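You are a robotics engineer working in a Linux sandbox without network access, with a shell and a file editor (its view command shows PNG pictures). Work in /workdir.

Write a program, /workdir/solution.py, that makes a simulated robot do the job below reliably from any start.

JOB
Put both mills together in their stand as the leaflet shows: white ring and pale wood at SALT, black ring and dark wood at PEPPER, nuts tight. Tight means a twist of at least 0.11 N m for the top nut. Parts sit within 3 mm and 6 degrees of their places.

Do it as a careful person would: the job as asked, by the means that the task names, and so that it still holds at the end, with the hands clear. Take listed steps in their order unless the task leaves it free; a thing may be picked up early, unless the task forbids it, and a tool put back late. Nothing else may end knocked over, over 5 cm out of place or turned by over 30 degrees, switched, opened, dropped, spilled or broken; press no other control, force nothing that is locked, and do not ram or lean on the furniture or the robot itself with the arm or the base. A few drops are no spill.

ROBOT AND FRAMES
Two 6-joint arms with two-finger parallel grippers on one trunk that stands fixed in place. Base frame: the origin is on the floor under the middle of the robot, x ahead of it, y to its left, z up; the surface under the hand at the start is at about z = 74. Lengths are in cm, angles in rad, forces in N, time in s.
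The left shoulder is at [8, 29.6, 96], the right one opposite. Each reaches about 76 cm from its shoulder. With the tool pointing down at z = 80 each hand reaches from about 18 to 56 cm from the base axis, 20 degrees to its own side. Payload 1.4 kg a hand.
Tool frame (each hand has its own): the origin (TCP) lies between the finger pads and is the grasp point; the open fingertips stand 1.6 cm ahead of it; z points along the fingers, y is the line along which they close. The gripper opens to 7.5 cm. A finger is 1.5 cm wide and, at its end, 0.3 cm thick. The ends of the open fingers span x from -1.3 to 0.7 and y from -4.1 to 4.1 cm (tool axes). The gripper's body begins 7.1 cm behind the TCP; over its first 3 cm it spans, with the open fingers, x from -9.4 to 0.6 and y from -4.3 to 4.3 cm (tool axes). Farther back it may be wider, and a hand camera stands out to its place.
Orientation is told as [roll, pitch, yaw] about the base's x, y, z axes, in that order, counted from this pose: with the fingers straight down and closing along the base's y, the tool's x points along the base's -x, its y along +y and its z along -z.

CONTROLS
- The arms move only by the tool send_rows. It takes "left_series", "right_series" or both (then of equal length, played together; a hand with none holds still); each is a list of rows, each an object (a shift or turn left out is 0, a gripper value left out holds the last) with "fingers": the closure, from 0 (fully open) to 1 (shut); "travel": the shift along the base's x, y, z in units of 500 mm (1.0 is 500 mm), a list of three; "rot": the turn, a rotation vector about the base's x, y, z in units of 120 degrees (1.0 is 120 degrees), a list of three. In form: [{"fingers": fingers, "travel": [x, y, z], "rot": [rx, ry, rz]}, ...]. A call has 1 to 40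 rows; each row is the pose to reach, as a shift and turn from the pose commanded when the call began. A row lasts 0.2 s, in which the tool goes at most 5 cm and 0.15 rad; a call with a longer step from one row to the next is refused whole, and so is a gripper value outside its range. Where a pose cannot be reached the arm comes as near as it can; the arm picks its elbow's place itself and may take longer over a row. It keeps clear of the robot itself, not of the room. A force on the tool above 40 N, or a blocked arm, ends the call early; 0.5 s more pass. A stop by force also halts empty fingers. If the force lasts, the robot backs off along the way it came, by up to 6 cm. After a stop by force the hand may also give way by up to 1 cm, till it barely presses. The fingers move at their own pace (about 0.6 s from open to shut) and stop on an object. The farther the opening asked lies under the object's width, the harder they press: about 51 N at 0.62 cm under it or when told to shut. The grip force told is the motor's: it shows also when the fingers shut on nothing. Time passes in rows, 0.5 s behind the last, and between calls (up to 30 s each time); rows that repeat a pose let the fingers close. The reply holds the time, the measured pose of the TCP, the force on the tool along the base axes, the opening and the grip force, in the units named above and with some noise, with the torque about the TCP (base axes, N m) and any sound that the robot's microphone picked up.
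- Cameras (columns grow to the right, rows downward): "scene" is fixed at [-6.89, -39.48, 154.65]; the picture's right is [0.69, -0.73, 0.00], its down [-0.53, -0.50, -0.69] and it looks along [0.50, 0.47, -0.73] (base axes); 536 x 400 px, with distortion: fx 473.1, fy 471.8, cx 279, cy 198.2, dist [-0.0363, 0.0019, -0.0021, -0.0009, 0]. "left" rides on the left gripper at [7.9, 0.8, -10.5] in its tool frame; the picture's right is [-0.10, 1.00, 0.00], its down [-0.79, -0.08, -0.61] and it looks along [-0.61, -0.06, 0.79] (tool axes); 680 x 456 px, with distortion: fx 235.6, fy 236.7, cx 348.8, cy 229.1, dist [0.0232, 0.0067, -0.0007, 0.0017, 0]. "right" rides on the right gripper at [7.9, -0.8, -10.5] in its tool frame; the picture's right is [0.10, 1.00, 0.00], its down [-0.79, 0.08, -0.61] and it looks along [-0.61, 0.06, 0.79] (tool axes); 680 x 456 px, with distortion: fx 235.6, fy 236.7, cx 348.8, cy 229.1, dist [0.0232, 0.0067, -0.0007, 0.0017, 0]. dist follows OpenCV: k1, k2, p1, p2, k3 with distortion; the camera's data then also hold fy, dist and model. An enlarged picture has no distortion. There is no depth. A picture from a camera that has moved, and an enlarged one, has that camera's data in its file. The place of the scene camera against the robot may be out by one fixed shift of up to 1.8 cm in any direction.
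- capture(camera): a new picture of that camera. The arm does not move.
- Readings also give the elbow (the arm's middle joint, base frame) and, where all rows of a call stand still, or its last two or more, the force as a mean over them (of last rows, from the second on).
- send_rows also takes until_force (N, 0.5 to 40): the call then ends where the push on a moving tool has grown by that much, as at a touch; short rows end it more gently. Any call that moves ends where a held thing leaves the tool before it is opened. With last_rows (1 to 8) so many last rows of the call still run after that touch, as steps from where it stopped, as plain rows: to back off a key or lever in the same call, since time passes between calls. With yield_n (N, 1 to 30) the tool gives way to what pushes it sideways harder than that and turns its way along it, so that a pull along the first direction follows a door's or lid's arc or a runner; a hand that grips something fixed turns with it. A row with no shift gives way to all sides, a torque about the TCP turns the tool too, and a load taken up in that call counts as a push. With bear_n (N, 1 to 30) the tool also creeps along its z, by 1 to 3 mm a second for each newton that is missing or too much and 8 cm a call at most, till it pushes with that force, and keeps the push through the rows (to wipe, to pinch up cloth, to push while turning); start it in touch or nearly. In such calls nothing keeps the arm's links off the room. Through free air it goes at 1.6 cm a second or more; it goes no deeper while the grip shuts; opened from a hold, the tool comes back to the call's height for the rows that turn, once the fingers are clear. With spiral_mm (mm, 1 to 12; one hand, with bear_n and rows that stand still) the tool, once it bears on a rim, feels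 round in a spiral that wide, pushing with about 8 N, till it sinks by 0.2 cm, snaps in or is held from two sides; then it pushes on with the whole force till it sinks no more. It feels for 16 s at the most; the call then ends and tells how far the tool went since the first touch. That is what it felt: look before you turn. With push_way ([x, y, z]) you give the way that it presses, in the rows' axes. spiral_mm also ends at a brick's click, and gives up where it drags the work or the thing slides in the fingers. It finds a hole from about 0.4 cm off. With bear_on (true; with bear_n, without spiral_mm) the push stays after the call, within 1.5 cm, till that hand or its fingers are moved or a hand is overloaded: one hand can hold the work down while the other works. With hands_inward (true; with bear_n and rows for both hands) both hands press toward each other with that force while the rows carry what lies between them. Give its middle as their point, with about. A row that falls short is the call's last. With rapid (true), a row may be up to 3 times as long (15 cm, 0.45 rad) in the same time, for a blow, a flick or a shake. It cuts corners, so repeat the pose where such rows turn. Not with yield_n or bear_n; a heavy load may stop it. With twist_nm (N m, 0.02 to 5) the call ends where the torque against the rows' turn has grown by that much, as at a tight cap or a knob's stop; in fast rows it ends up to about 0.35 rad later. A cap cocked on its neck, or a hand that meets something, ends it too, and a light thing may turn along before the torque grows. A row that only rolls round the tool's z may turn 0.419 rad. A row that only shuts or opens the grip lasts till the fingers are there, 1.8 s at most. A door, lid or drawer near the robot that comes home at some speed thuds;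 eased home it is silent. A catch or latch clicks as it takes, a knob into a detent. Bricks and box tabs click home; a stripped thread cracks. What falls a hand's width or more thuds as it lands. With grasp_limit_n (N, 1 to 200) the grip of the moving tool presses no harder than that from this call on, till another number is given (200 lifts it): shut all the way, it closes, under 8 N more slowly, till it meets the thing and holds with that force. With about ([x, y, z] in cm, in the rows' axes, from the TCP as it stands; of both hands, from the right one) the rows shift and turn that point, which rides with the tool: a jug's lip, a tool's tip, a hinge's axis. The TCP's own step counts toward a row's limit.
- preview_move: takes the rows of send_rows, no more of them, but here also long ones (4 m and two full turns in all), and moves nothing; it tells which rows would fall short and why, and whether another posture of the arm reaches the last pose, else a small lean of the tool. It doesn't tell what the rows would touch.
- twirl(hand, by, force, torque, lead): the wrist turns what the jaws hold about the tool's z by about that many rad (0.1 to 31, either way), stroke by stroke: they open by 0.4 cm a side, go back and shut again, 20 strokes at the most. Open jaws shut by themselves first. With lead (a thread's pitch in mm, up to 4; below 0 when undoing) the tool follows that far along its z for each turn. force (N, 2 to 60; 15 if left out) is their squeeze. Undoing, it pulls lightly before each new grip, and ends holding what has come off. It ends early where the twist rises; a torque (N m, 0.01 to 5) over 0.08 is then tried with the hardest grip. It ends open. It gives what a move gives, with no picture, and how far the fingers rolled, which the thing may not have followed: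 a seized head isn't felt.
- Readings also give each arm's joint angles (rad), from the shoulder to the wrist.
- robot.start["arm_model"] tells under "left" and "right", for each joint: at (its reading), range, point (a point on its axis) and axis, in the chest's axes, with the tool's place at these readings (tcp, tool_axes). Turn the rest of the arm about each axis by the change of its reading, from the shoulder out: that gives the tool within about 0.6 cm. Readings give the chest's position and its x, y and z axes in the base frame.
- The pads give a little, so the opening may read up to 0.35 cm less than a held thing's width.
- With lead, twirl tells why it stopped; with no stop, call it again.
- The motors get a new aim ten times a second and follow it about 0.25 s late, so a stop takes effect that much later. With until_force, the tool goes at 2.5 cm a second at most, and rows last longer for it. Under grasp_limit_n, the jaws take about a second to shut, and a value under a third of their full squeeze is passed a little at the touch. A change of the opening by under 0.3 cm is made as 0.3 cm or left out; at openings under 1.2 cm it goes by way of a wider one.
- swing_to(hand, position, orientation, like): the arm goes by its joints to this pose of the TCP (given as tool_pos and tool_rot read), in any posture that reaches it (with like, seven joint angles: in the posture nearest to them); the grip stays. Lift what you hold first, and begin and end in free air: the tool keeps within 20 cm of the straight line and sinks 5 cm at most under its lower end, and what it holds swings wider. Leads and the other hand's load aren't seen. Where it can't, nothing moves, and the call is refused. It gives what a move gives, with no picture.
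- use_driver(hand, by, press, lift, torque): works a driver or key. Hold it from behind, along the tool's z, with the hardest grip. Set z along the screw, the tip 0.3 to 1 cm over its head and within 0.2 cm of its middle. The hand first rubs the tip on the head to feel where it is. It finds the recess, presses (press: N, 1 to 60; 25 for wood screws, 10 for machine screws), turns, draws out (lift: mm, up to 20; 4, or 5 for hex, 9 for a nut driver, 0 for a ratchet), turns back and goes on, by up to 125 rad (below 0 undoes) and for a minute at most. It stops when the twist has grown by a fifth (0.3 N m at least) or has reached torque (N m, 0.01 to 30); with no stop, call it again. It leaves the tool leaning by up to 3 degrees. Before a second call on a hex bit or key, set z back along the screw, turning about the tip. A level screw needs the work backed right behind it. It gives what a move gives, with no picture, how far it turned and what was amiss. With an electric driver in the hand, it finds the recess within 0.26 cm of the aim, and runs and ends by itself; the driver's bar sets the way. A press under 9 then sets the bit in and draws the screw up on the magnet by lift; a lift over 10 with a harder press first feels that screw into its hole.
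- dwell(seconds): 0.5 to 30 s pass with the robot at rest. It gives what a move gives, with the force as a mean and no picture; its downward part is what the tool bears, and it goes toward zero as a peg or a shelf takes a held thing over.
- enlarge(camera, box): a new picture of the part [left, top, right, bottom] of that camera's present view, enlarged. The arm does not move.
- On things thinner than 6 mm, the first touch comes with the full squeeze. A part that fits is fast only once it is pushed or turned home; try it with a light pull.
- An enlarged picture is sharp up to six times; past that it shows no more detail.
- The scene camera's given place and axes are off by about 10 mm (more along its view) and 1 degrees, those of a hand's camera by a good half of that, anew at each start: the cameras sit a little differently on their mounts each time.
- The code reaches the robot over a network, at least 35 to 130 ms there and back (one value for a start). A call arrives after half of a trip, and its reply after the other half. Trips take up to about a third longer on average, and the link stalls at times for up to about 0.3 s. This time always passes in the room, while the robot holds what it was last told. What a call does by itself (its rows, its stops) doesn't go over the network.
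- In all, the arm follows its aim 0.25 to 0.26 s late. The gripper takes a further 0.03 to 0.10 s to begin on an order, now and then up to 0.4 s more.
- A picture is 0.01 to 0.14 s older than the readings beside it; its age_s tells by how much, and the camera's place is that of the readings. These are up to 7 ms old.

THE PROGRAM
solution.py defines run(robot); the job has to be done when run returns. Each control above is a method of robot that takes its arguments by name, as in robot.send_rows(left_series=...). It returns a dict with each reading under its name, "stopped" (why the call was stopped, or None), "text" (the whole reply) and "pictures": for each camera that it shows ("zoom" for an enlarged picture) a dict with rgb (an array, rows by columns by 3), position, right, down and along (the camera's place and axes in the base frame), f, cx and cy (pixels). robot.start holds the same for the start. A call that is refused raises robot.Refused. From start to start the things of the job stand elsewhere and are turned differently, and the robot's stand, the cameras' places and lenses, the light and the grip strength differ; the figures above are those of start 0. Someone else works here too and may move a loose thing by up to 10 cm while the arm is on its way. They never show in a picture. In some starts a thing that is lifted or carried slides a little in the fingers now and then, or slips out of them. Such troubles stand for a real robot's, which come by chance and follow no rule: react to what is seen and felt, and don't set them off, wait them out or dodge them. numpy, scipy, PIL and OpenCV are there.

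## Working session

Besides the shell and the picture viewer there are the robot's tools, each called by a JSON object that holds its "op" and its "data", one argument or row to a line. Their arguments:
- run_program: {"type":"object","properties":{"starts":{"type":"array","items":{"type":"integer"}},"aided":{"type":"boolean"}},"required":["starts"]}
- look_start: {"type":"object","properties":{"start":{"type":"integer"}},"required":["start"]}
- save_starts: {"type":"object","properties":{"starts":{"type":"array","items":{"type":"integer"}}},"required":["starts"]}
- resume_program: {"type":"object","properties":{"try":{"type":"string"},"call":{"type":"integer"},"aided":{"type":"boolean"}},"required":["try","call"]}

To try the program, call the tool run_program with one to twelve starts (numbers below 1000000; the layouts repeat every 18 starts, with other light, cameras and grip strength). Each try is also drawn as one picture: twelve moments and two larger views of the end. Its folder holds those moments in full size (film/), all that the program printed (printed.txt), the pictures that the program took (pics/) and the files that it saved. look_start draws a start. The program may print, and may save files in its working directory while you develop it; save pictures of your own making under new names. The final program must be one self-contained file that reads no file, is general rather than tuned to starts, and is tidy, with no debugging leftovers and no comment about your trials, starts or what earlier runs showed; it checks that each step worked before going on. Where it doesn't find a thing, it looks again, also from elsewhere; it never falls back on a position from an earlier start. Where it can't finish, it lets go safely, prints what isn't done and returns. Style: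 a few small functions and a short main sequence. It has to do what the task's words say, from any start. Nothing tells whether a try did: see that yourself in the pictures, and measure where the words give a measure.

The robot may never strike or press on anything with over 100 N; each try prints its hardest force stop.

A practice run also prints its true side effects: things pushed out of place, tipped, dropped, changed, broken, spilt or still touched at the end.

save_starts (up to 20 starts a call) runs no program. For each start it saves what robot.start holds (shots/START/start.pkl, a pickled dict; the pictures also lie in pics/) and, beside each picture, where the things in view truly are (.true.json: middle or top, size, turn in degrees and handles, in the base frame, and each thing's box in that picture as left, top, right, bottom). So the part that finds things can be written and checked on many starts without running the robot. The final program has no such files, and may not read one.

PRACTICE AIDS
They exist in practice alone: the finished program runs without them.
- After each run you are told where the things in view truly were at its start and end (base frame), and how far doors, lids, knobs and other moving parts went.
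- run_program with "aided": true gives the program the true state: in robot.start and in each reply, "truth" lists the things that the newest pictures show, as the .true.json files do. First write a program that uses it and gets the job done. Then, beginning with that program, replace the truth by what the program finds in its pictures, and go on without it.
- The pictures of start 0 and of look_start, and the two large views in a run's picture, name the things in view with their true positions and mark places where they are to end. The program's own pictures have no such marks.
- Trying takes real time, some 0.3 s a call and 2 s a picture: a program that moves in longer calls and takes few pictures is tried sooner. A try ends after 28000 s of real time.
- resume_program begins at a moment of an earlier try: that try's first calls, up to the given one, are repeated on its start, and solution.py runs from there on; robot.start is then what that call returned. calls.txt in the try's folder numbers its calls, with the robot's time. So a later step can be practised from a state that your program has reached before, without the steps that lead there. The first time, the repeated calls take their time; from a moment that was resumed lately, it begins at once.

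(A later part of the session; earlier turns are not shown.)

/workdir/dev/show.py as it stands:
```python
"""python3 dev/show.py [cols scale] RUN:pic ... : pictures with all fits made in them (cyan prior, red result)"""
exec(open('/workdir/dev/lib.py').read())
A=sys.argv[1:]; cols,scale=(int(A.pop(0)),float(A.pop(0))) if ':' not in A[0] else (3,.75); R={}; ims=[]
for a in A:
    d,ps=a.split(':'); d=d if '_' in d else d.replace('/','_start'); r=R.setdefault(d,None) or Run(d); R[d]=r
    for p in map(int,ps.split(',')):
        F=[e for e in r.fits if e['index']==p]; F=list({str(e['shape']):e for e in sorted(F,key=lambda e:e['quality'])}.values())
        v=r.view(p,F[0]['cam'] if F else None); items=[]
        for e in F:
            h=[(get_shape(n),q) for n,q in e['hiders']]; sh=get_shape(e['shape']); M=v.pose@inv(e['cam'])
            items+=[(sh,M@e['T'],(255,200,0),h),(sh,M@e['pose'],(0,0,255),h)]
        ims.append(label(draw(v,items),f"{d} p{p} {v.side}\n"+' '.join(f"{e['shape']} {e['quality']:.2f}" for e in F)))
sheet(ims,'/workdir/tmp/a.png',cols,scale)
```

```bash
cd /workdir && cat src/30_vision.py src/60_parts.py
```

```text
# ---------------------------------------------------------------- fitting outlines to pictures

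def camera_pose(picture):
    T = shift(*picture["position"])
    T[:3, :3] = Rotation.from_matrix(np.transpose([picture[k] for k in ("right", "down", "along")])).as_matrix()
    return T


def blur(image, sigma):
    return cv2.GaussianBlur(image, (0, 0), sigma)


def sample(image, pixels, outside=0.0):
    """The image at pixel positions (an array of rows x columns x 2), interpolated."""
    return cv2.remap(image, pixels.astype(np.float32), None, cv2.INTER_LINEAR, borderValue=(outside,) * 3)


def tints(rgb):
    """Colours in units of how much the table's own colour varies."""
    red, green, blue = np.moveaxis(np.log(rgb + 8), -1, 0)
    return np.stack([(green - red) / 0.04, (green - blue) / 0.09, green / 0.8], -1)


class View:
    """A picture, with the pose of its camera and the fingers of both hands as they then were."""

    def __init__(self, picture, pose, arm):
        self.rgb = np.asarray(picture["rgb"], np.float32)
        self.f, self.centre = picture["f"], np.array([picture["cx"], picture["cy"]])
        self.pose, self.size, self.table_tint = pose, np.array(self.rgb.shape[1::-1]), arm.table_tint
        self.fingers = [(Fingers(hand.width), hand.pose) for hand in (arm, arm.other)]
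        red, green, blue = np.moveaxis(self.rgb, -1, 0)
        self.features = blur(np.dstack([(red + green + blue) / 3, 1.5 * (red - green), 0.7 * (green - blue)]), 0.8)

    @property
    def eye(self):
        return self.pose[:3, 3]

    def project(self, points):
        local = carry(inv(self.pose), points)
        return self.centre + self.f * local[..., :2] / np.maximum(local[..., 2:], 0.1)

    def rays(self, pixels):
        local = np.concatenate([(pixels - self.centre) / self.f, np.ones(pixels.shape[:-1] + (1,))], -1)
        return local @ self.pose[:3, :3].T

    def at_height(self, pixels, z):
        rays = self.rays(pixels)
        return self.eye + rays * ((z - self.eye[2]) / np.minimum(rays[..., 2], -1e-3))[..., None]

    def shows(self, pixels, border=4):
        return np.all((pixels > border) & (pixels < self.size - 1 - border), -1)

    def covered(self):
        """1 where the picture shows something other than the table, else 0."""
        return (norm(tints(blur(self.rgb, 1.3)) - self.table_tint, axis=-1) > 1.2).astype(np.float32)

    def edge_field(self, tolerance):
        """Direction of the edges within the tolerance (pixels) as cosine and sine of twice their angle."""
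        smooth = blur(self.features, 0.5 + tolerance / 4)
        dy, dx = np.gradient(smooth, axis=(0, 1))
        xx, yy, xy = (blur((a * b).sum(-1), tolerance / 2) for a, b in ((dx, dx), (dy, dy), (dx, dy)))
        return np.dstack([xx - yy, 2 * xy]) / (xx + yy + (6 / (1 + tolerance / 2)) ** 2)[..., None]


class Trace:
    """The visible edges of a shape at the pose T in a view, and how they move with a small change of T."""

    def __init__(self, view, shape, T, hiders=()):
        eye = carry(inv(T), view.eye[None])[0]
        self.scale = view.f / max(carry(inv(view.pose) @ T, shape.middle[None])[0, 2], 1.0)
        points, tangents, brighter = shape.edges(eye, max(5 / self.scale, shape.spacing))
        world = carry(T, points)
        keep = view.shows(view.project(world))
        for hider, place in hiders:
            keep &= ~hider.hides(carry(inv(place), view.eye[None])[0], carry(inv(place), world), 0.12)
        self.visible = keep.mean() if len(keep) else 0.0
        points, tangents, brighter, world = points[keep], tangents[keep], brighter[keep], world[keep]
        self.points, self.pixels = points, view.project(world)

        def flow(direction):
            return (view.project(world + 1e-3 * direction @ T[:3, :3].T) - self.pixels) * 1e3

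        self.along = unit(flow(tangents))
        self.normals = self.along[:, ::-1] * [1, -1]
        self.polarity = np.sign(np.round((flow(brighter) * self.normals).sum(-1), 3))
        self.flows = np.stack([flow(a) for a in np.eye(3)] + [flow(np.cross(a, points)) for a in np.eye(3)], -1)
        self.slopes = np.einsum("nk,nkj->nj", self.normals, self.flows)

    def peaks(self, view, reach):
        """Edges across the trace within reach: their offsets in pixels and strengths from 0 to 1."""
        offsets = np.arange(-reach - 2, reach + 2.1)
        lines = self.pixels[:, None] + offsets[:, None] * self.normals[:, None]
        values = np.mean([sample(view.features, lines + k * self.along[:, None], np.nan) for k in (-1.5, 0, 1.5)], 0)
        change = np.nan_to_num(values[:, 2:] - values[:, :-2]) / 2
        power = norm(change, axis=-1)
        before, here, after = power[:, :-2], power[:, 1:-1], power[:, 2:]
        where = offsets[2:-2] + np.clip(0.5 * (before - after) / (before - 2 * here + after - 1e-6), -0.5, 0.5)
        proper = (here >= before) & (here > after) & (change[:, 1:-1, 0] * self.polarity[:, None] >= 0)
        return where, proper * here ** 2 / (here ** 2 + 2.0 ** 2)


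def seek(view, shape, T, cov, hiders):
    """Slides the shape's outline over the picture, and tries its two most uncertain other changes, as far as
    cov allows. Returns the pose that best meets edges, and how near that is in pixels."""
    trace = Trace(view, shape, T, hiders)
    if len(trace.pixels) < 12:
        return T, 0.0
    flow = trace.flows.mean(0)
    slide = flow @ cov @ flow.T + np.eye(2)
    gain = cov @ flow.T @ inv(slide)
    root = np.linalg.cholesky(cov - gain @ flow @ cov + 1e-12 * np.eye(6))
    _, sizes, modes = np.linalg.svd(trace.slopes @ root / np.sqrt(len(trace.pixels)), full_matrices=False)
    tolerance = float(np.clip(max(sizes[0] / 4, sizes[1] / 2, norm(sizes[2:])), 1.5, 9))
    stride = int(max(1, tolerance * 0.7))
    rx, ry = (np.clip(3.5 * np.sqrt(np.diag(slide)), 4, 220) // stride * stride).astype(int)
    field = np.pad(view.edge_field(tolerance), ((ry, ry), (rx, rx), (0, 0)))
    shifts = np.dstack(np.meshgrid(np.arange(-rx, rx + 1, stride), np.arange(-ry, ry + 1, stride)))
    unlikely = np.einsum("abi,ij,abj->ab", shifts, inv(slide), shifts)
    points, normals = trace.points[::len(trace.points) // 80 + 1], trace.normals[::len(trace.points) // 80 + 1]
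    directions = np.c_[normals[:, 0] ** 2 - normals[:, 1] ** 2, 2 * normals.prod(1)].astype(np.float32)
    counts = np.minimum(np.round(1.5 * sizes[:2] / tolerance - 0.3), (6, 3))
    best = (-np.inf, T)
    for amounts in grid(*(np.arange(-n, n + 1) * 3 / (n + 0.5) for n in counts)):
        change = root @ modes[:2].T @ amounts
        pixels = np.clip(view.project(carry(T @ from_twist(change), points)).round().astype(int), 0, view.size - 1)
        score = sum(field[v:v + 2 * ry + 1:stride, u:u + 2 * rx + 1:stride] @ direction
                    for (u, v), direction in zip(pixels, directions))
        score = score / len(points) - 0.004 * (unlikely + amounts @ amounts)
        if score.max() > best[0]:
            best = score.max(), T @ from_twist(change + gain @ shifts.reshape(-1, 2)[score.argmax()])
    return best[1], tolerance


class Fit:
    """The pose of a shape that lays its outline on the picture's edges, starting from the pose T whose
    uncertainty (shift and turn in its own axes) is cov. quality is the share of the outline that was met."""

    def __init__(self, view, shape, T, cov, hiders=()):
        self.pose, self.cov, self.information, self.quality, self.visible = T, cov, np.zeros((6, 6)), 0.0, 0.0
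        pose, tolerance = seek(view, shape, T, cov, hiders)
        for width in np.geomspace(max(1.5 * tolerance, 1.0), 0.8, 5):
            trace = Trace(view, shape, pose, hiders)
            if len(trace.pixels) < 12:
                return
            where, strength = trace.peaks(view, int(3 * width + 2))
            noise = max(width, 0.012 * trace.scale) ** 2 * max(1.0, len(where) / 60)
            before, step = to_twist(inv(T) @ pose), np.zeros(6)
            for _ in range(6):
                share = strength * np.exp(-0.5 * ((where - (trace.slopes @ step)[:, None]) / width) ** 2)
                share /= share.sum(1, keepdims=True) + 0.1
                information = (trace.slopes.T * share.sum(1)) @ trace.slopes / noise
                pull = trace.slopes.T @ (share * where).sum(1) / noise - inv(cov) @ before
                step = np.linalg.solve(information + inv(cov), pull)
            pose = pose @ from_twist(step)
        near = abs(where - (trace.slopes @ step)[:, None]) < max(1.2, 0.025 * trace.scale)
        self.pose, self.information, self.cov = pose, information, inv(information + inv(cov))
        self.quality, self.visible = (strength * near).max(1).mean(), trace.visible


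def spread(*deviations):
    return np.diag(np.square(np.hstack(deviations)))


def loose(pose, pivot, shifts, turns):
    """The uncertainty of a pose that may be shifted along the pivot's axes and turned about them."""
    lever = adjoint(inv(pose) @ pivot)
    return lever @ spread(shifts, turns) @ lever.T


class Guess:
    """Where a shape is thought to be; radius is that of the piece whose size in a picture tells its distance."""
    MET, SURE, GOOD = 0.55, 0.66, 0.78

    def __init__(self, shape, pose, cov, radius=None):
        self.shape, self.pose, self.cov, self.radius, self.qualities = shape, pose, cov, radius or shape.radius, []

    @property
    def middle(self):
        return carry(self.pose, self.shape.middle[None])[0]

    @property
    def quality(self):
        return max(self.qualities, default=0)

    def blur_error(self, view):
        """The shift along the line of sight that the blur of an outline can feign, in the shape's own axes."""
        sight = self.middle - view.eye
        return (0.05 * unit(sight) + 0.7 * sight * (sight @ view.pose[:3, 2]) / (view.f * self.radius)) @ self.pose[:3, :3]


def measure(views, guesses, hiders):
    """Corrects the guesses so that they fit the views; hiders(view, guess) tells what may be in the way.
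    The first view's camera is trusted. Each further one may be a little off, by the same for all guesses."""
    size, cov = 6 * len(guesses), block_diag(*[guess.cov for guess in guesses])
    for rank, view in enumerate(map(copy, views)):
        anchor, doubt = shift(*guesses[0].middle), 1.0 if rank else 0.01
        cov = block_diag(cov[:size, :size], doubt ** 2 * spread([0.25] * 3, [0.005] * 3))
        for k, guess in enumerate(guesses):
            slope = np.c_[np.eye(size)[6 * k:6 * k + 6], adjoint(inv(guess.pose) @ anchor)]
            sight = np.r_[guess.blur_error(view), 0, 0, 0]
            prior = slope @ cov @ slope.T + np.outer(sight, sight) + spread([0.01] * 3, [0.001] * 3)
            fit = Fit(view, guess.shape, guess.pose, prior, hiders(view, guess))
            guess.qualities.append(fit.quality)
            if fit.quality > Guess.MET:
                gain = cov @ slope.T @ inv(prior)
                *changes, offset = from_twist((gain @ to_twist(inv(guess.pose) @ fit.pose)).reshape(-1, 6))
                cov = cov - gain @ (prior - fit.cov) @ gain.T
                view.pose = anchor @ inv(anchor @ offset) @ view.pose
                for other, change in zip(guesses, changes):
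                    other.pose = other.pose @ change


# ---------------------------------------------------------------- the parts and the ways to hold them

class Hold:
    """A way to hold a part: at a height over its foot, by a point of the tool, with the fingers at an angle to its
    axis (0 is from its top) and the camera towards its foot unless flipped. pose is the part's in the tool's frame."""

    def __init__(self, height, point, angle, flip, cost):
        self.point, self.cost = np.array(point), cost
        self.pose = inv(hand_pose(UP * height, 0.0, rad(angle)) @ spin(2, flip) @ shift(*-self.point))


class Kind:
    """A kind of part. It goes into the mill with the main hold, where it is so wide, at one of the angles, the best
    first; the spare holds are for a part that lies or is far away. Three heights of its foot in the mill: at entry
    it meets the mill, at gate it has to go into a close fit, and at seat it is home."""

    def __init__(self, name, shape, force, width, main, angles, spares, entry, gate, seat):
        self.name, self.shape, self.force, self.entry, self.gate, self.seat = name, shape, force, entry, gate, seat
        self.width, self.opening = width, FULL_OPENING if width > 4 else width + 2.4
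        heights = np.linspace(0, shape.height, int(shape.height / 0.8) + 1)
        self.balls = np.array([[0, 0, z, np.interp(z, *shape.profile.T[::-1])] for z in heights])
        self.mill_holds = [Hold(*main, angle, 0.0, 0.1 * rank) for rank, angle in enumerate(angles)]
        spares = [main] + [(height, (0, 0, depth)) for height, depth in spares]
        others = [Hold(*place, angle, flip, 0.6 + 0.15 * rank + 0.003 * angle) for rank, place in enumerate(spares)
                  for flip in (0.0, np.pi) for angle in (20, 35, 45, 52, 60, 68, 76, 90, 105, 120, 128, 135, 145, 160)]
        self.holds = self.mill_holds + [hold for hold in others if self.clears_palm(hold)]

    def clears_palm(self, hold):
        x, _, z = carry(hold.pose, self.balls[:, :3]).T
        return not np.any((z < Fingers.BASE + 0.4) & (x > -9.8) & (x < 1.0))


TIP = 90.4
KINDS = SPINDLES, RINGS, BARRELS, HEADS, NUTS = (
    Kind("spindle", SPINDLE, 30, 0.5, (9.5, (-0.2, 0, 0.3)), (40, 30, 50, 20, 58), [(4.5, 0.9), (7, 1.1), (11, 1.2)], 76.0, 76.0, 75.2),
    Kind("ring", RING, 15, 3.65, (1.2, (0, 0, 1.0)), (45, 38, 30, 49), [(0.4, 1.0)], TIP, None, 76.3),
    Kind("barrel", BARREL, 30, 4.7, (8.8, (-0.4, 0, 0)), (45, 52, 38, 58, 30, 20), [(8.7, 0.9), (5.5, 0.9), (1.2, 0.9)], TIP, 77.9, 76.0),
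    Kind("head", HEAD, 25, 5.1, (2.3, (-0.2, 0, 0.4)), (38, 45, 30, 20, 50), [(3.3, 1.1), (1.9, 1.0)], TIP, TIP, 85.0),
    Kind("nut", NUT, 20, 2.07, (1.25, (0, 0, 0.9)), (25, 32, 18, 38, 44, 48, 60, 70), [(0.65, 1.0), (1.0, 1.15)], TIP, TIP, 89.4))
COLOURED = (RINGS, BARRELS, HEADS)


class Part:
    """A part, with the pose of its foot; pale is None for those that are alike in both mills."""

    def __init__(self, kind, pale, pose):
        self.kind, self.pale, self.pose = kind, pale, pose

    @property
    def foot(self):
        return self.pose[:3, 3]

    @property
    def middle(self):
        return carry(self.pose, self.kind.shape.middle[None])[0]

    @property
    def heart(self):
        return carry(self.pose, self.kind.shape.heart[None])[0]

    @property
    def stands(self):
        return self.pose[2, 2] > 0.97

    def posts(self):
        if not self.stands:
            balls = placed_balls(self.pose, self.kind.balls)
            return [[x, y, r, z + r] for x, y, z, r in balls[np.r_[1:len(balls):2, -1]]]
        x, y, z = self.foot
        if self.kind is SPINDLES:
            return [[x, y, 1.75, z + 2.9], [x, y, 0.4, z + SPINDLE.height]]
        return [[x, y, self.kind.shape.radius, z + self.kind.shape.height]]


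def resting(shape, pose, play, may_lean=True):
    """A guess for a shape at rest that may have been shifted by about play, and turned if it lies."""
    turn = 0 if abs(pose[2, 2]) > 0.97 else min(play, 0.7)
    lean = turn * may_lean
    turns = (0.003 + 0.09 * lean, 0.003 + 0.09 * lean, 0.03 + 0.2 * turn)
    return Guess(shape, pose, loose(pose, shift(*carry(pose, shape.heart[None])[0]), (play, play, 0.08 + 0.3 * lean), turns))
```

```bash
cd /workdir && python3 dev/show.py 4 0.6 024/87:304,305,306,307,334,335,308,309
```

```text
(no output)
```

View /workdir/tmp/a.png

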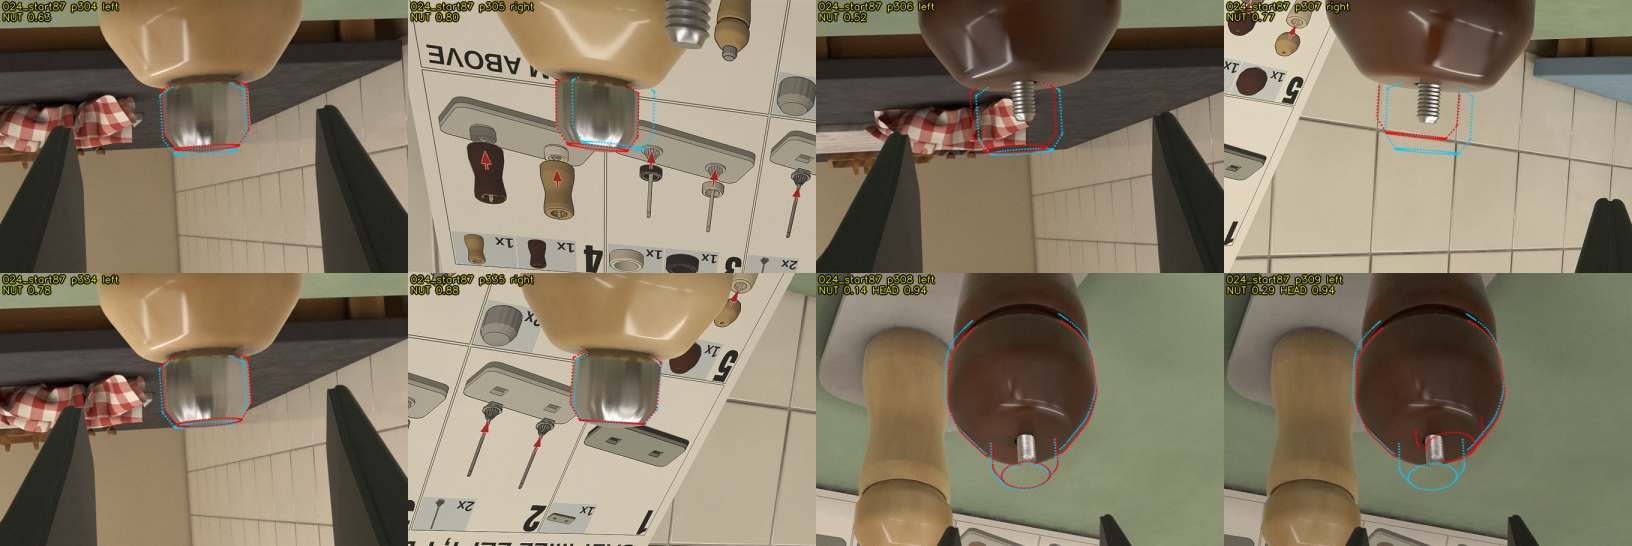

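```bash
cd /workdir && cat src/78_choose.py src/86_fetch.py
```

```text
# ---------------------------------------------------------------- choosing holds and places
# A table of ease has an entry for each hold and each of the TURNS of the hand round the part's axis.

TURNS = rad(np.arange(0, 360, 7.5))
QUARTER, BACK_OFF, LIFT, IMPOSSIBLE, EASIEST = 12, 5.5, 2.5, -9.0, 4.7


def hiding(arm, poses, obstacles):
    """How much the things hide from the camera, at each row of poses, what is between the fingers at its first."""
    aim = poses[:, :1, None, :3, 3]
    sights = aim + unit((poses @ arm.mount)[:, :, None, :3, 3] - aim) * np.arange(2.5, 11, 2)[:, None]
    return np.clip(0.7 - obstacles.distance(np.pad(sights, ((0, 0), (0, 0), (0, 0), (0, 1))), table=False), 0, 1).sum(1)


def ease(arm, way, grips, opening, obstacles):
    """How easy it is to take a part along the way with each of the grips (its poses in the tool's frame) and to
    back off at the end with open fingers, judged by the gaps to things and to the arm's limits, and by the camera's
    view; level jaws are best."""
    poses = way @ spin(2, TURNS)[:, None] @ inv(grips)[:, None, None]
    poses = np.concatenate([poses, poses[:, :, -1:] @ shift(z=-BACK_OFF * np.array([0.5, 1]))], 2)
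    table, rows = np.full(poses.shape[:2], IMPOSSIBLE), (poses[..., 0, 2, 2] < 0) & (abs(poses[..., 0, 2, 1]) < 0.56)
    rows &= joint_angles(arm.side, poses)[1].min(-1) > -3
    if rows.any():
        q, room = joint_room(arm, poses[rows])
        rows[rows], q, room = room.min(1) > 0, q[room.min(1) > 0], room[room.min(1) > 0].min(1)
    if rows.any():
        gaps = clearance(arm, poses[rows], hand_balls(opening), obstacles, q).min(1)
        score = 1.6 + 0.3 * np.minimum(room, 2) + np.minimum(gaps, 2.5) - 0.3 * np.minimum(q[:, 0, 5] ** 2, 3)
        score -= 3 * poses[rows][:, 0, 2, 1] ** 2 + hiding(arm, poses[rows][:, -3:], obstacles)
        table[rows] = np.where(gaps > 0.45, np.maximum(score, 0.1), IMPOSSIBLE)
    return table


def grips_of(holds):
    return np.array([hold.pose for hold in holds])


def ease_at(bench, arm, part, place, grips):
    """The ease of taking the part up from that place, or of putting it down there."""
    return ease(arm, shift(z=np.array([LIFT, 0])) @ place, grips, part.kind.opening, bench.obstacles([part]))


def lowest(kind, grip):
    """How low the foot can be taken; with a ring, the spindle's tip would meet the gripper's body."""
    return max(kind.seat, TIP + 0.6 + (grip[2, 3] - Fingers.BASE) / grip[2, 2]) if kind is RINGS else kind.seat


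def clockwise_run(table):
    """For each entry, how many follow each other clockwise from it on through which the hand can go."""
    return np.cumprod([np.roll(table, k, -1) > 0 for k in range(19)], 0).sum(0)


def ease_in(bench, arm, part, mill, grips):
    """The ease of putting the part into the mill. A nut has to be given its first turn too."""
    kind, obstacles, tables = part.kind, bench.obstacles([part, *mill.parts.values()]), []
    for grip in grips:
        heights = np.linspace(kind.entry + 2, lowest(kind, grip), 4)
        tables.append(ease(arm, bench.in_mill(mill, heights), grip[None], kind.opening, obstacles)[0])
    if kind is NUTS:
        run = clockwise_run(np.array(tables))
        return np.where(run > 4, tables + 0.15 * np.minimum(run - 11, 0), IMPOSSIBLE)
    return np.array(tables)


class Move:
    """The best way to carry a part with one grip, given both arms' tables of ease for taking and putting.
    With a period, the hand's turn round the part has to be the same at both ends but for so many entries."""

    def __init__(self, bench, part, takes, puts, place, period=1):
        holds, self.part, self.place = part.kind.holds[:puts.shape[1]], part, place
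        takes, puts = takes[:, :len(holds)], np.tile(puts.reshape(2, len(holds), -1, period).max(2), len(TURNS) // period)
        scores = np.minimum(takes, puts) + 0.2 * np.maximum(takes, puts) - np.array([[hold.cost] for hold in holds])
        scores[np.minimum(takes, puts) < 0] = IMPOSSIBLE
        side, hold, turn = np.unravel_index(scores.argmax(), scores.shape)
        self.arm, self.hold, self.score = bench.arms[side], holds[hold], scores.max()
        self.grip = self.hold.pose @ spin(2, -TURNS[turn])

    def __bool__(self):
        return bool(self.score > IMPOSSIBLE)


def free_places(bench, part, near, lying=False):
    """Poses in which the part can stand or lie on the table with room round it, the nearest to the point first."""
    spots = grid(np.arange(22, 64, 5.0), np.arange(-60, 61, 6.0), [0.0])
    reach = np.min([norm(spots[:, :2] - shoulder[:2], axis=1) for shoulder in SHOULDERS.values()], 0)
    on_table = sample(blur(bench.table, 5 / CELL), (spots[None, :, :2] - CELLS[0, 0]) / CELL)[0] > 0.5
    spots = spots[on_table & (reach > 28) & (reach < 58)]
    spots = spots[np.argsort(norm(spots[:, :2] - near[:2], axis=1))]
    if lying:
        places = (upright(spots[:, None], rad(np.arange(0, 360, 45))) @ part.kind.shape.lying()).reshape(-1, 4, 4)
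    else:
        places = shift(*(spots + TABLE * UP).T)
    return places[bench.room_round(part, places) > 3]


def best_of(moves, good=5.0):
    """The first good one of the moves, else the best."""
    best = None
    for move in moves:
        if move and move.score > good:
            return move
        if move and (best is None or move.score > best.score):
            best = move
    return best


def ease_of_all(bench, part, place):
    return np.array([ease_at(bench, arm, part, place, grips_of(part.kind.holds)) for arm in bench.arms])


def effort(kind, tables):
    """From tables of ease, the effort of one step with each arm and hold."""
    best = np.full((*tables.shape[:-2], len(kind.holds)), IMPOSSIBLE)
    best[..., :tables.shape[-2]] = tables.max(-1)
    return np.where(best > 0, 1 + (EASIEST - best) ** 2 / 2 + [hold.cost for hold in kind.holds], np.inf)


def some(places, count):
    """So many of the places, taken the more thinly the later they come."""
    return places[np.unique((np.linspace(0, 1, count) ** 1.5 * (len(places) - 1)).astype(int))] if len(places) else places


def choose(bench, part, mill):
    """The next move for the part: into the mill, else to the first of the places on the table by way of which it
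    gets there with the least effort, being taken in another way at each."""
    kind, here = part.kind, ease_of_all(bench, part, part.pose)
    into = np.array([ease_in(bench, arm, part, mill, grips_of(kind.mill_holds)) for arm in bench.arms])
    direct = Move(bench, part, here, into, None, QUARTER if kind is SPINDLES else 1)
    if direct.score > 3 or here.max() < 0:
        return direct
    places, tables, between = [], [], (part.foot + bench.socket(mill)) / 2
    for lying, count in ((False, 20), (True, 60)):
        places += list(some(free_places(bench, part, between, lying), count))
        tables += [ease_of_all(bench, part, place) for place in places[len(tables):]]
        steps, onward = effort(kind, np.array(tables)), np.full(len(places), np.inf)
        for _ in range(4):
            in_hand = np.minimum(effort(kind, into), (steps + onward[:, None, None]).min(0))
            onward = (steps + in_hand).min((1, 2))
        totals = (effort(kind, here) + steps).min((1, 2)) + onward
        if totals.min() < 10 or direct:
            break
    if totals.min() >= ((effort(kind, here) + effort(kind, into)).min() if direct else np.inf):
        return direct
    return Move(bench, part, here, tables[totals.argmin()], places[totals.argmin()])


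def make_room(bench, part):
    """A move that takes a neighbour away from the part."""
    others = [other for kind in KINDS for other in bench.loose(kind) if other is not part and norm(other.middle - part.middle) < 15]
    for other in sorted(others, key=lambda other: norm(other.middle - part.middle)):
        here, places = ease_of_all(bench, other, other.pose), free_places(bench, other, other.foot, not other.stands)
        places = places[norm(places[:, :3, 3] - part.middle, axis=1) > 22]
        move = best_of(Move(bench, other, here, ease_of_all(bench, other, place), place) for place in some(places, 20))
        if move:
            return move
    return None


# ---------------------------------------------------------------- fetching a nut from beyond the fingers' reach

def in_reach(bench, nut, place):
    """How easily the nut could be taken from that place once the other parts are off the table."""
    obstacles = bench.obstacles([part for part in bench.parts if part is nut or part.kind is not NUTS])
    return max(ease(arm, place[None], grips_of(NUTS.mill_holds), NUTS.opening, obstacles).max() for arm in bench.arms)


def drag_way(start, end):
    """A barrel's poses: down over the point start, along the table to the point end, and up."""
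    return shift(*np.transpose([start + 3 * UP, start, (start + end) / 2, end, end + 3 * UP]))


def drag_ease(bench, arm, barrel, nut, end, grips):
    return ease(arm, drag_way(nut.foot, end), grips, BARRELS.opening, bench.obstacles([barrel, nut]))


def drags(bench, nut):
    """Moves that take a barrel so that it can pull the nut to a place where the fingers get at it."""
    grips, takes = grips_of(BARRELS.holds), [(barrel, ease_of_all(bench, barrel, barrel.pose)) for barrel in bench.loose(BARRELS)]
    for length, heading in grid([7, 10, 13], rad(np.arange(90, 271, 15))):
        end = nut.foot + length * np.array([np.cos(heading), np.sin(heading), 0])
        if in_reach(bench, nut, shift(*(end + unit(nut.foot - end) * 2.5))) < 3:
            continue
        for barrel, here in takes:
            room = bench.room_round(barrel, shift(*np.linspace(nut.foot, end, 8).T), [nut])
            if room[0] > -0.5 and room.min() > min(room[0] - 0.1, 1.2) and room[-1] > 1.2:
                yield Move(bench, barrel, here, np.array([drag_ease(bench, arm, barrel, nut, end, grips) for arm in bench.arms]), end)


def take_off(bench, mill):
    """Takes the topmost part off the mill and puts it aside."""
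    part = mill.parts[KINDS[len(mill.parts) - 1]]
    ways = np.array([ease_in(bench, arm, part, mill, grips_of(part.kind.mill_holds)) for arm in bench.arms])
    part.pose = bench.in_mill(mill, part.kind.seat)
    move = Move(bench, part, ways, ways, None)
    if move and pick_up(bench, move):
        mill.parts.popitem()
        put_aside(bench, move.arm)


def fetch(bench, nut):
    """Sets a barrel over the nut like a cup, pulls it closer, and puts the barrel back."""
    if not inspect(bench, nut):
        bench.lose(nut)
    if not nut.stands or in_reach(bench, nut, nut.pose) > 0:
        return
    if not bench.loose(BARRELS):
        return take_off(bench, min(bench.mills, key=lambda mill: len(mill.parts)))
    move = best_of(drags(bench, nut))
    if not move:
        raise Trouble("the nut is out of reach")
    arm, barrel, home = move.arm, move.part, move.part.pose
    if not pick_up(bench, move):
        return
    table = drag_ease(bench, arm, barrel, nut, move.place, arm.in_hand[None])[0]
    if table.max() > 0:
        way = drag_way(nut.foot, move.place) @ spin(2, TURNS[table.argmax()])
        bench.go(arm, arm.holding(way[0]))
        check_grip(bench, arm)
        arm.settle(arm.holding(way[0]), arm.in_hand[:3, 3], 0.15)
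        above = lower(arm, shift(z=-0.5) @ way[1]) - 0.5
        if above < 0.8:
            arm.move(arm.holding(shift(z=above + 0.1) @ way[3]), 0.5, touching=True)
            nut.pose = shift(*(move.place + 0.85 * unit(nut.foot - move.place)))
        arm.move(shift(z=3) @ arm.pose, 0.6)
    set_down(bench, arm, [home, *free_places(bench, barrel, home[:3, 3])])
```

```bash
cd /workdir && cat src/20_arm.py src/50_plan.py
```

```text
# ---------------------------------------------------------------- arms

# The readings' errors: shift and turn of the arm's foot, six joint offsets, sag of four joints, and a shift
# and turn of the tool on its flange. ERROR_MEAN and ERROR_SPREAD are what is assumed before measuring.
ERROR_MEAN = np.r_[np.zeros(12), -0.007, 0, -0.004, -0.007, np.zeros(6)]
ERROR_SPREAD = np.r_[1.2, 1.2, 0.8, 0.012, 0.015, 0.003, 0.008, 0.008, 0.008, 0.05, 0.05, 0.06,
                     [0.004] * 4, [0.05] * 3, [0.005] * 3]
SHOULDER_PLAY = 0.0022
DEAD_ZONE = np.array([0.0035, 0.008, 0.0075, 0.005, 0.005, 0.005])
DEAD_ZONE_PER_CM = np.array([0, 0.00036, 0, 0, 0, 0])
LEAST_BEND = 0.41  # a straighter arm shakes
FULL_OPENING = 7.5


def true_pose(side, reading, errors, slack=0.0):
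    """Where the tool is when the motors tell the pose reading; slack (-1 to 1) is the first joint's play."""
    q = joint_angles(side, reading)[0]
    frames = joint_frames(side, q)
    weight = (frames[5] @ shift(z=-8))[..., :3, 3]
    levers = np.stack([np.cross(frames[j][..., :3, JOINT_AXES[j]], weight - frames[j][..., :3, 3])[..., 2] / length
                       for j, length in ((1, 50), (2, 30), (3, 10), (4, 10))], -1)
    q = q + errors[6:12]
    q[..., 1:5] += errors[12:16] * levers
    q[..., 0] -= SHOULDER_PLAY * slack
    return joint_frames(side, q, (from_twist(errors[:6]),) + LINKS[1:])[-1] @ from_twist(errors[16:])


def displaced(T, step):
    """T moved by step[:3] and turned about its own origin by step[3:], both in base axes."""
    moved = from_twist(step)
    moved[..., :3, :3] = moved[..., :3, :3] @ T[..., :3, :3]
    moved[..., :3, 3] += T[..., :3, 3]
    return moved


def displacement(start, end):
    step = to_twist(end @ inv(start))
    step[..., :3] = end[..., :3, 3] - start[..., :3, 3]
    return step


def straight(start, end, step=1.0, turn=0.06):
    """Poses along the straight way from start (left out) to end."""
    way = displacement(start, end)
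    count = int(max(norm(way[:3]) / step, norm(way[3:]) / turn)) + 1
    return displaced(start, np.linspace(0, 1, count + 1)[1:, None] * way)


def lead(side, q, trend):
    """How far the aim of the joints has to run ahead of them for friction to let them follow the trend."""
    reach = norm(joint_frames(side, q)[-1][..., :2, 3] - SHOULDERS[side][:2], axis=-1)
    dead_zone = DEAD_ZONE + np.maximum(reach - 33, 0)[..., None] * DEAD_ZONE_PER_CM
    return dead_zone * np.tanh(trend / 0.003)


class Trouble(Exception):
    """A step did not work."""


class Link:
    """The robot, with its newest readings."""

    def __init__(self, robot):
        self.robot, self.now = robot, dict(robot.start)
        self.arms = [Arm(self, side) for side in SHOULDERS]

    def call(self, control, **arguments):
        reply = getattr(self.robot, control)(**arguments)
        self.now.update(reply)
        return reply


class Arm:
    """One arm with its camera. Poses are true poses, as far as the calibration knows them."""

    def __init__(self, link, side):
        self.link, self.side = link, side
        self.errors, self.slack, self.ahead = ERROR_MEAN.copy(), 0.0, np.zeros(6)
        self.lens = link.now["pictures"][side]
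        self.given_mount = inv(self.reading) @ camera_pose(self.lens)
        self.mount = self.given_mount.copy()
        self.table_tint, self.held, self.hold, self.in_hand = None, None, None, None

    @property
    def other(self):
        return self.link.arms[self is self.link.arms[0]]

    def read(self, name):
        return self.link.now[f"{self.side}_{name}"]

    @property
    def reading(self):
        T = shift(*self.read("tool_pos"))
        T[:3, :3] = Rotation.from_euler("xyz", self.read("tool_rot")).as_matrix()
        return T @ FINGERS_DOWN

    @property
    def pose(self):
        return true_pose(self.side, self.reading, self.errors, self.slack)

    @property
    def width(self):
        return self.read("width")

    @property
    def joints(self):
        return joint_angles(self.side, self.reading)[0]

    def as_read(self, poses):
        """What the motors tell when the tool is at these poses."""
        reading = poses
        for _ in range(3):
            reading = displaced(reading, displacement(self.as_true(reading), poses))
        return reading

    def as_true(self, readings):
        return true_pose(self.side, readings, self.errors, self.slack)

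    def joints_for(self, poses):
        return joint_angles(self.side, self.as_read(poses), LEAST_BEND)[0]

    def pose_at(self, q):
        return self.as_true(joint_frames(self.side, q)[-1])

    def send(self, steps, fingers=None, **options):
        """Plays rows (shift and turn from the present aim); tells whether they ended at a rising twist or fell short."""
        rows = [dict(travel=(s[:3] / 50).tolist(), rot=(s[3:] / rad(120)).tolist()) for s in steps]
        if fingers is not None:
            rows = [dict(row, fingers=fingers) for row in rows]
        before = self.joints[0]
        reply = self.link.call("send_rows", **{self.side + "_series": rows}, **options)
        self.slack = float(np.clip(self.slack + (self.joints[0] - before) / SHOULDER_PLAY, -1, 1))
        stop = reply["stopped"] or ""
        ending = "twist" if "torque grew" in stop else "short" if "short by" in reply["text"] else None
        if ending or stop:
            self.ahead = np.zeros(6)
        if stop and ending != "twist":
            raise Trouble(f"the {self.side} arm was stopped ({stop})")
        return ending

    def drive(self, path, touching=False, **options):
        """Takes the joints along the path, aiming ahead by what friction holds back. Unless the hand touches
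        something, a part of the miss is put down to the load and allowed for from then on."""
        way = np.vstack([self.joints] * 3 + [path])
        aims = path + lead(self.side, path, way[3:] - way[:-3])
        corners = joint_frames(self.side, np.vstack([self.joints + self.ahead, aims]))[-1]
        poses = np.concatenate([corners[:1]] + [straight(a, b, 4.5, 0.14) for a, b in zip(corners, corners[1:])])
        for first in range(0, len(poses) - 1, 40):
            ending = self.send(displacement(poses[first], poses[first + 1:first + 41]), **options)
            if ending:
                return ending
        self.ahead = aims[-1] - self.joints - (0 if touching else 0.35) * (path[-1] - self.joints)
        return None

    def follow(self, poses, **options):
        return self.drive(self.joints_for(poses), **options)

    def move(self, goal, step=1.2, **options):
        return self.follow(straight(self.pose, goal, step), **options)

    @property
    def part_pose(self):
        return self.pose @ self.in_hand

    def holding(self, poses):
        """The tool's poses that have the held part at these poses."""
        return poses @ inv(self.in_hand)

    def relax(self):
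        """Stops pushing on whatever the hand touches."""
        self.drive(self.joints[None], touching=True)

    def settle(self, goal, point, within, tries=10):
        """Corrects till the given point of the tool is within that distance, sideways, of its place at the goal.
        Every move misses a little; small misses are mended with the three big joints alone."""
        for _ in range(tries):
            off = displacement(self.pose @ shift(*point), goal @ shift(*point))
            if norm(off[:2]) < within and abs(off[2]) < within + 0.15 and norm(off[3:]) < 0.018:
                return True
            q = self.joints
            if norm(off[3:]) > 0.014:
                change = self.joints_for(goal) - q
            else:
                slope = jacobian(lambda q: carry(self.pose_at(q), np.array([point]))[0], q)[:, :3]
                change = np.r_[np.linalg.solve(slope.T @ slope + 9 * np.eye(3), slope.T @ off[:3]), 0, 0, 0]
            change[0] += SHOULDER_PLAY * np.tanh(abs(change[0]) / 0.002) * (np.sign(change[0]) - self.slack)
            if self.drive((q + change)[None]):
                break
        return False

    def open_to(self, width):
        self.send(np.zeros((2, 6)), fingers=float(np.clip(1 - width / FULL_OPENING, 0, 1)))

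    def grip(self, force):
        self.send(np.zeros((3, 6)), fingers=1.0, grasp_limit_n=force)

    def enlarge(self, middle, share):
        """A picture without distortion of that share of the camera's view; middle runs from 0 to 1."""
        middle = np.clip(middle, share / 2, 1 - share / 2)
        box = np.r_[middle - share / 2, middle + share / 2] * np.tile(self.lens["rgb"].shape[1::-1], 2)
        reply = self.link.call("enlarge", camera=self.side, box=box.round(1).tolist())
        return View(reply["pictures"]["zoom"], self.pose @ self.mount, self)

    def look(self, point, size):
        """A picture of a field size cm high round the point."""
        lens, (x, y, z) = self.lens, carry(inv(self.pose @ self.mount), np.array([point]))[0]
        ray = np.array([x, y]) / max(z, 1.0)
        ray *= 1 + lens["dist"][0] * (ray @ ray) + lens["dist"][1] * (ray @ ray) ** 2
        share = lens["f"] * size * norm([x, y, z]) / max(z, 1.0) ** 2 / len(lens["rgb"])
        return self.enlarge((lens["f"] * ray + [lens["cx"], lens["cy"]]) / lens["rgb"].shape[1::-1], np.clip(share, 1 / 6, 1))


# ---------------------------------------------------------------- keeping clear of things

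def hand_balls(width):
    """Balls (x, y, z, radius in the tool's frame) that cover the fingers, the gripper's body and the camera."""
    fingers, balls = Fingers(width), []
    for z in (1.45, 0.4, -0.8, -2.0, -3.3, -4.6, -5.8):
        back, thickness = fingers.back(z), fingers.thickness(z)
        faces = fingers.half + np.array([0.15, thickness - 0.15] if thickness > 0.6 else [thickness / 2])
        balls.append(grid(np.linspace(0.47, back + 0.15, int(2 - back / 1.4)), np.r_[faces, -faces], [z], [0.15]))
    balls += [grid(np.linspace(-9, 0.2, 7), np.linspace(-4.2, 4.2, 7), [-6.7], [0.4]),
              grid(np.linspace(-8.2, -0.6, 3), np.linspace(-3.2, 3.2, 3), [-8.6], [1.6]),
              grid([-4.39], [0], [-12.5, -15.5, -18.5], [3.6]),
              grid([0.5, 2.5, 4.5, 6.5], [0], [-11.7], [1.1]),
              grid([8.6], [-0.8, 0.8], [-11.4], [1.6])]
    return np.vstack(balls)


def arm_balls(side, q):
    """Balls along the forearm and the wrist."""
    elbow, wrist, swivel = (frame[..., None, :3, 3] for frame in joint_frames(side, q)[2:5])
    centres = np.concatenate([elbow + (wrist - elbow) * np.linspace(0, 1, 6)[:, None], swivel], -2)
    return np.concatenate([centres, np.full(centres.shape[:-1] + (1,), 4.5)], -1)


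def placed_balls(poses, balls):
    centres = carry(poses, balls[:, :3])
    return np.concatenate([centres, np.broadcast_to(balls[:, 3:], centres.shape[:-1] + (1,))], -1)


def block(T, half):
    """A box about the pose T as planes (outward normal, distance)."""
    normals = np.vstack([T[:3, :3].T, -T[:3, :3].T])
    return np.c_[normals, normals @ T[:3, 3] + np.r_[half, half]]


BEAM = block(shift(4.75, 0, 81), (11.75, 45.5, 7))
TRUNK = [[-6, 0, 4, 200], [6, 30, 7, 102], [6, -30, 7, 102]]


class Obstacles:
    """Upright posts (x, y, radius, top), convex blocks, balls and the table."""

    def __init__(self, posts, blocks, balls):
        self.posts, self.blocks, self.balls = np.reshape(posts, (-1, 4)), blocks, np.reshape(balls, (-1, 4))

    def distance(self, balls, table=True):
        """The least gap for each set of balls. The table is known so well that it needs hardly any."""
        centres, radii = balls[..., :3].astype(np.float32), balls[..., 3]
        gap = np.full(radii.shape, np.inf)
        for x, y, radius, top in self.posts:
            beside, above = np.hypot(centres[..., 0] - x, centres[..., 1] - y) - radius, centres[..., 2] - top
            gap = np.minimum(gap, np.where((beside > 0) & (above > 0), np.hypot(beside, above), np.maximum(beside, above)))
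        for planes in self.blocks:
            gap = np.minimum(gap, (centres @ planes[:, :3].T - planes[:, 3]).max(-1))
        low, high = centres.reshape(-1, 3).min(0), centres.reshape(-1, 3).max(0)
        for ball in self.balls:
            if norm(np.clip(ball[:3], low, high) - ball[:3]) < ball[3] + 12:
                gap = np.minimum(gap, norm(centres - ball[:3], axis=-1) - ball[3])
        over_table = centres[..., 2] - radii - TABLE if table else np.inf
        return np.minimum(gap - radii, np.where(over_table > 0.15, over_table + 2.0, over_table)).min(-1)


def joint_room(arm, poses):
    """Joint angles for the poses, and how far these are from the arm's limits (about in cm; negative: beyond)."""
    q, stretch = joint_angles(arm.side, arm.as_read(poses))
    return q, np.minimum(stretch - 1.3, 15 * (np.minimum(q - JOINT_LOW, JOINT_HIGH - q).min(-1) - 0.04))


def clearance(arm, poses, balls, obstacles, q=None):
    q = joint_angles(arm.side, poses)[0] if q is None else q
    return obstacles.distance(np.concatenate([placed_balls(poses, balls), arm_balls(arm.side, q)], -2))


def swing(arm, start, end, step=1.5):
    """Poses from start (left out) to end with the joints turning evenly."""
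    q = arm.joints_for(np.array([start, end]))
    fine = q[0] + np.linspace(0, 1, 13)[:, None] * (q[1] - q[0])
    tools = joint_frames(arm.side, fine)[-1]
    legs = displacement(tools[:-1], tools[1:])
    count = int(12 * max(norm(legs[:, :3], axis=1).max() / step, norm(legs[:, 3:], axis=1).max() / (0.035 * step))) + 1
    q = q[0] + np.linspace(0, 1, count + 1)[1:, None] * (q[1] - q[0])
    return arm.pose_at(q)


def stopovers(arm, T):
    """The pose T and poses in reach above it and towards the shoulder."""
    back = unit((SHOULDERS[arm.side] - T[:3, 3]) * [1, 1, 0])
    heights = [T[2, 3] + 5] + [z for z in (92, 98, 104, 110) if z > T[2, 3] + 7]
    steps = np.array([np.r_[back * pull + UP * (z - T[2, 3]), 0, 0, 0] for z in heights for pull in (0, 5, 12, 22)])
    poses = displaced(T, steps)
    return [T, *poses[joint_room(arm, poses)[1] > 0]]


def find_way(arm, goal, balls, obstacles):
    """A clear way from the tool's pose to the goal as a list of corners, or None. The gap to the obstacles has to
    grow away from both ends, up to a margin that is as wide as can be had."""
    start = arm.pose
    ends = np.array([start, goal])
    at_ends, known = clearance(arm, ends, balls, obstacles), {}
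    outs, ins = stopovers(arm, start), stopovers(arm, goal)

    def is_clear(a, b, margin, slope):
        key = (a.tobytes(), b.tobytes())
        if key not in known:
            poses = swing(arm, a, b)
            known[key] = clearance(arm, poses, balls, obstacles), norm(poses[:, None, :3, 3] - ends[:, :3, 3], axis=-1)
        gaps, away = known[key]
        return np.all(gaps >= np.minimum(margin, (at_ends - 0.25 + slope * away).min(1)))

    ways = sorted(([start, a, b, goal] for a in outs for b in ins),
                  key=lambda way: norm(np.diff([T[:3, 3] for T in way], axis=0), axis=1).sum())
    for margin, slope in ((7.0, 0.3), (3.0, 0.1), (1.2, 0.1)):
        for way in ways:
            if all(is_clear(way[k], way[k + 1], margin, slope) for k in (0, 2, 1)):
                return [T for k, T in enumerate(way) if k == 0 or T is not way[k - 1]]
    return None


def travel(arm, goal, balls, obstacles):
    """Goes to the goal round the obstacles; tells whether it got there."""
    way = find_way(arm, goal, balls, obstacles)
    if way is None:
        return False
    legs = [swing(arm, a, b, 3.0 if norm(a[:3, 3] - b[:3, 3]) > 12 else 2.0) for a, b in zip(way, way[1:])]
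    return not arm.follow(np.concatenate([np.concatenate([leg, leg[-1:]]) for leg in legs]))
```

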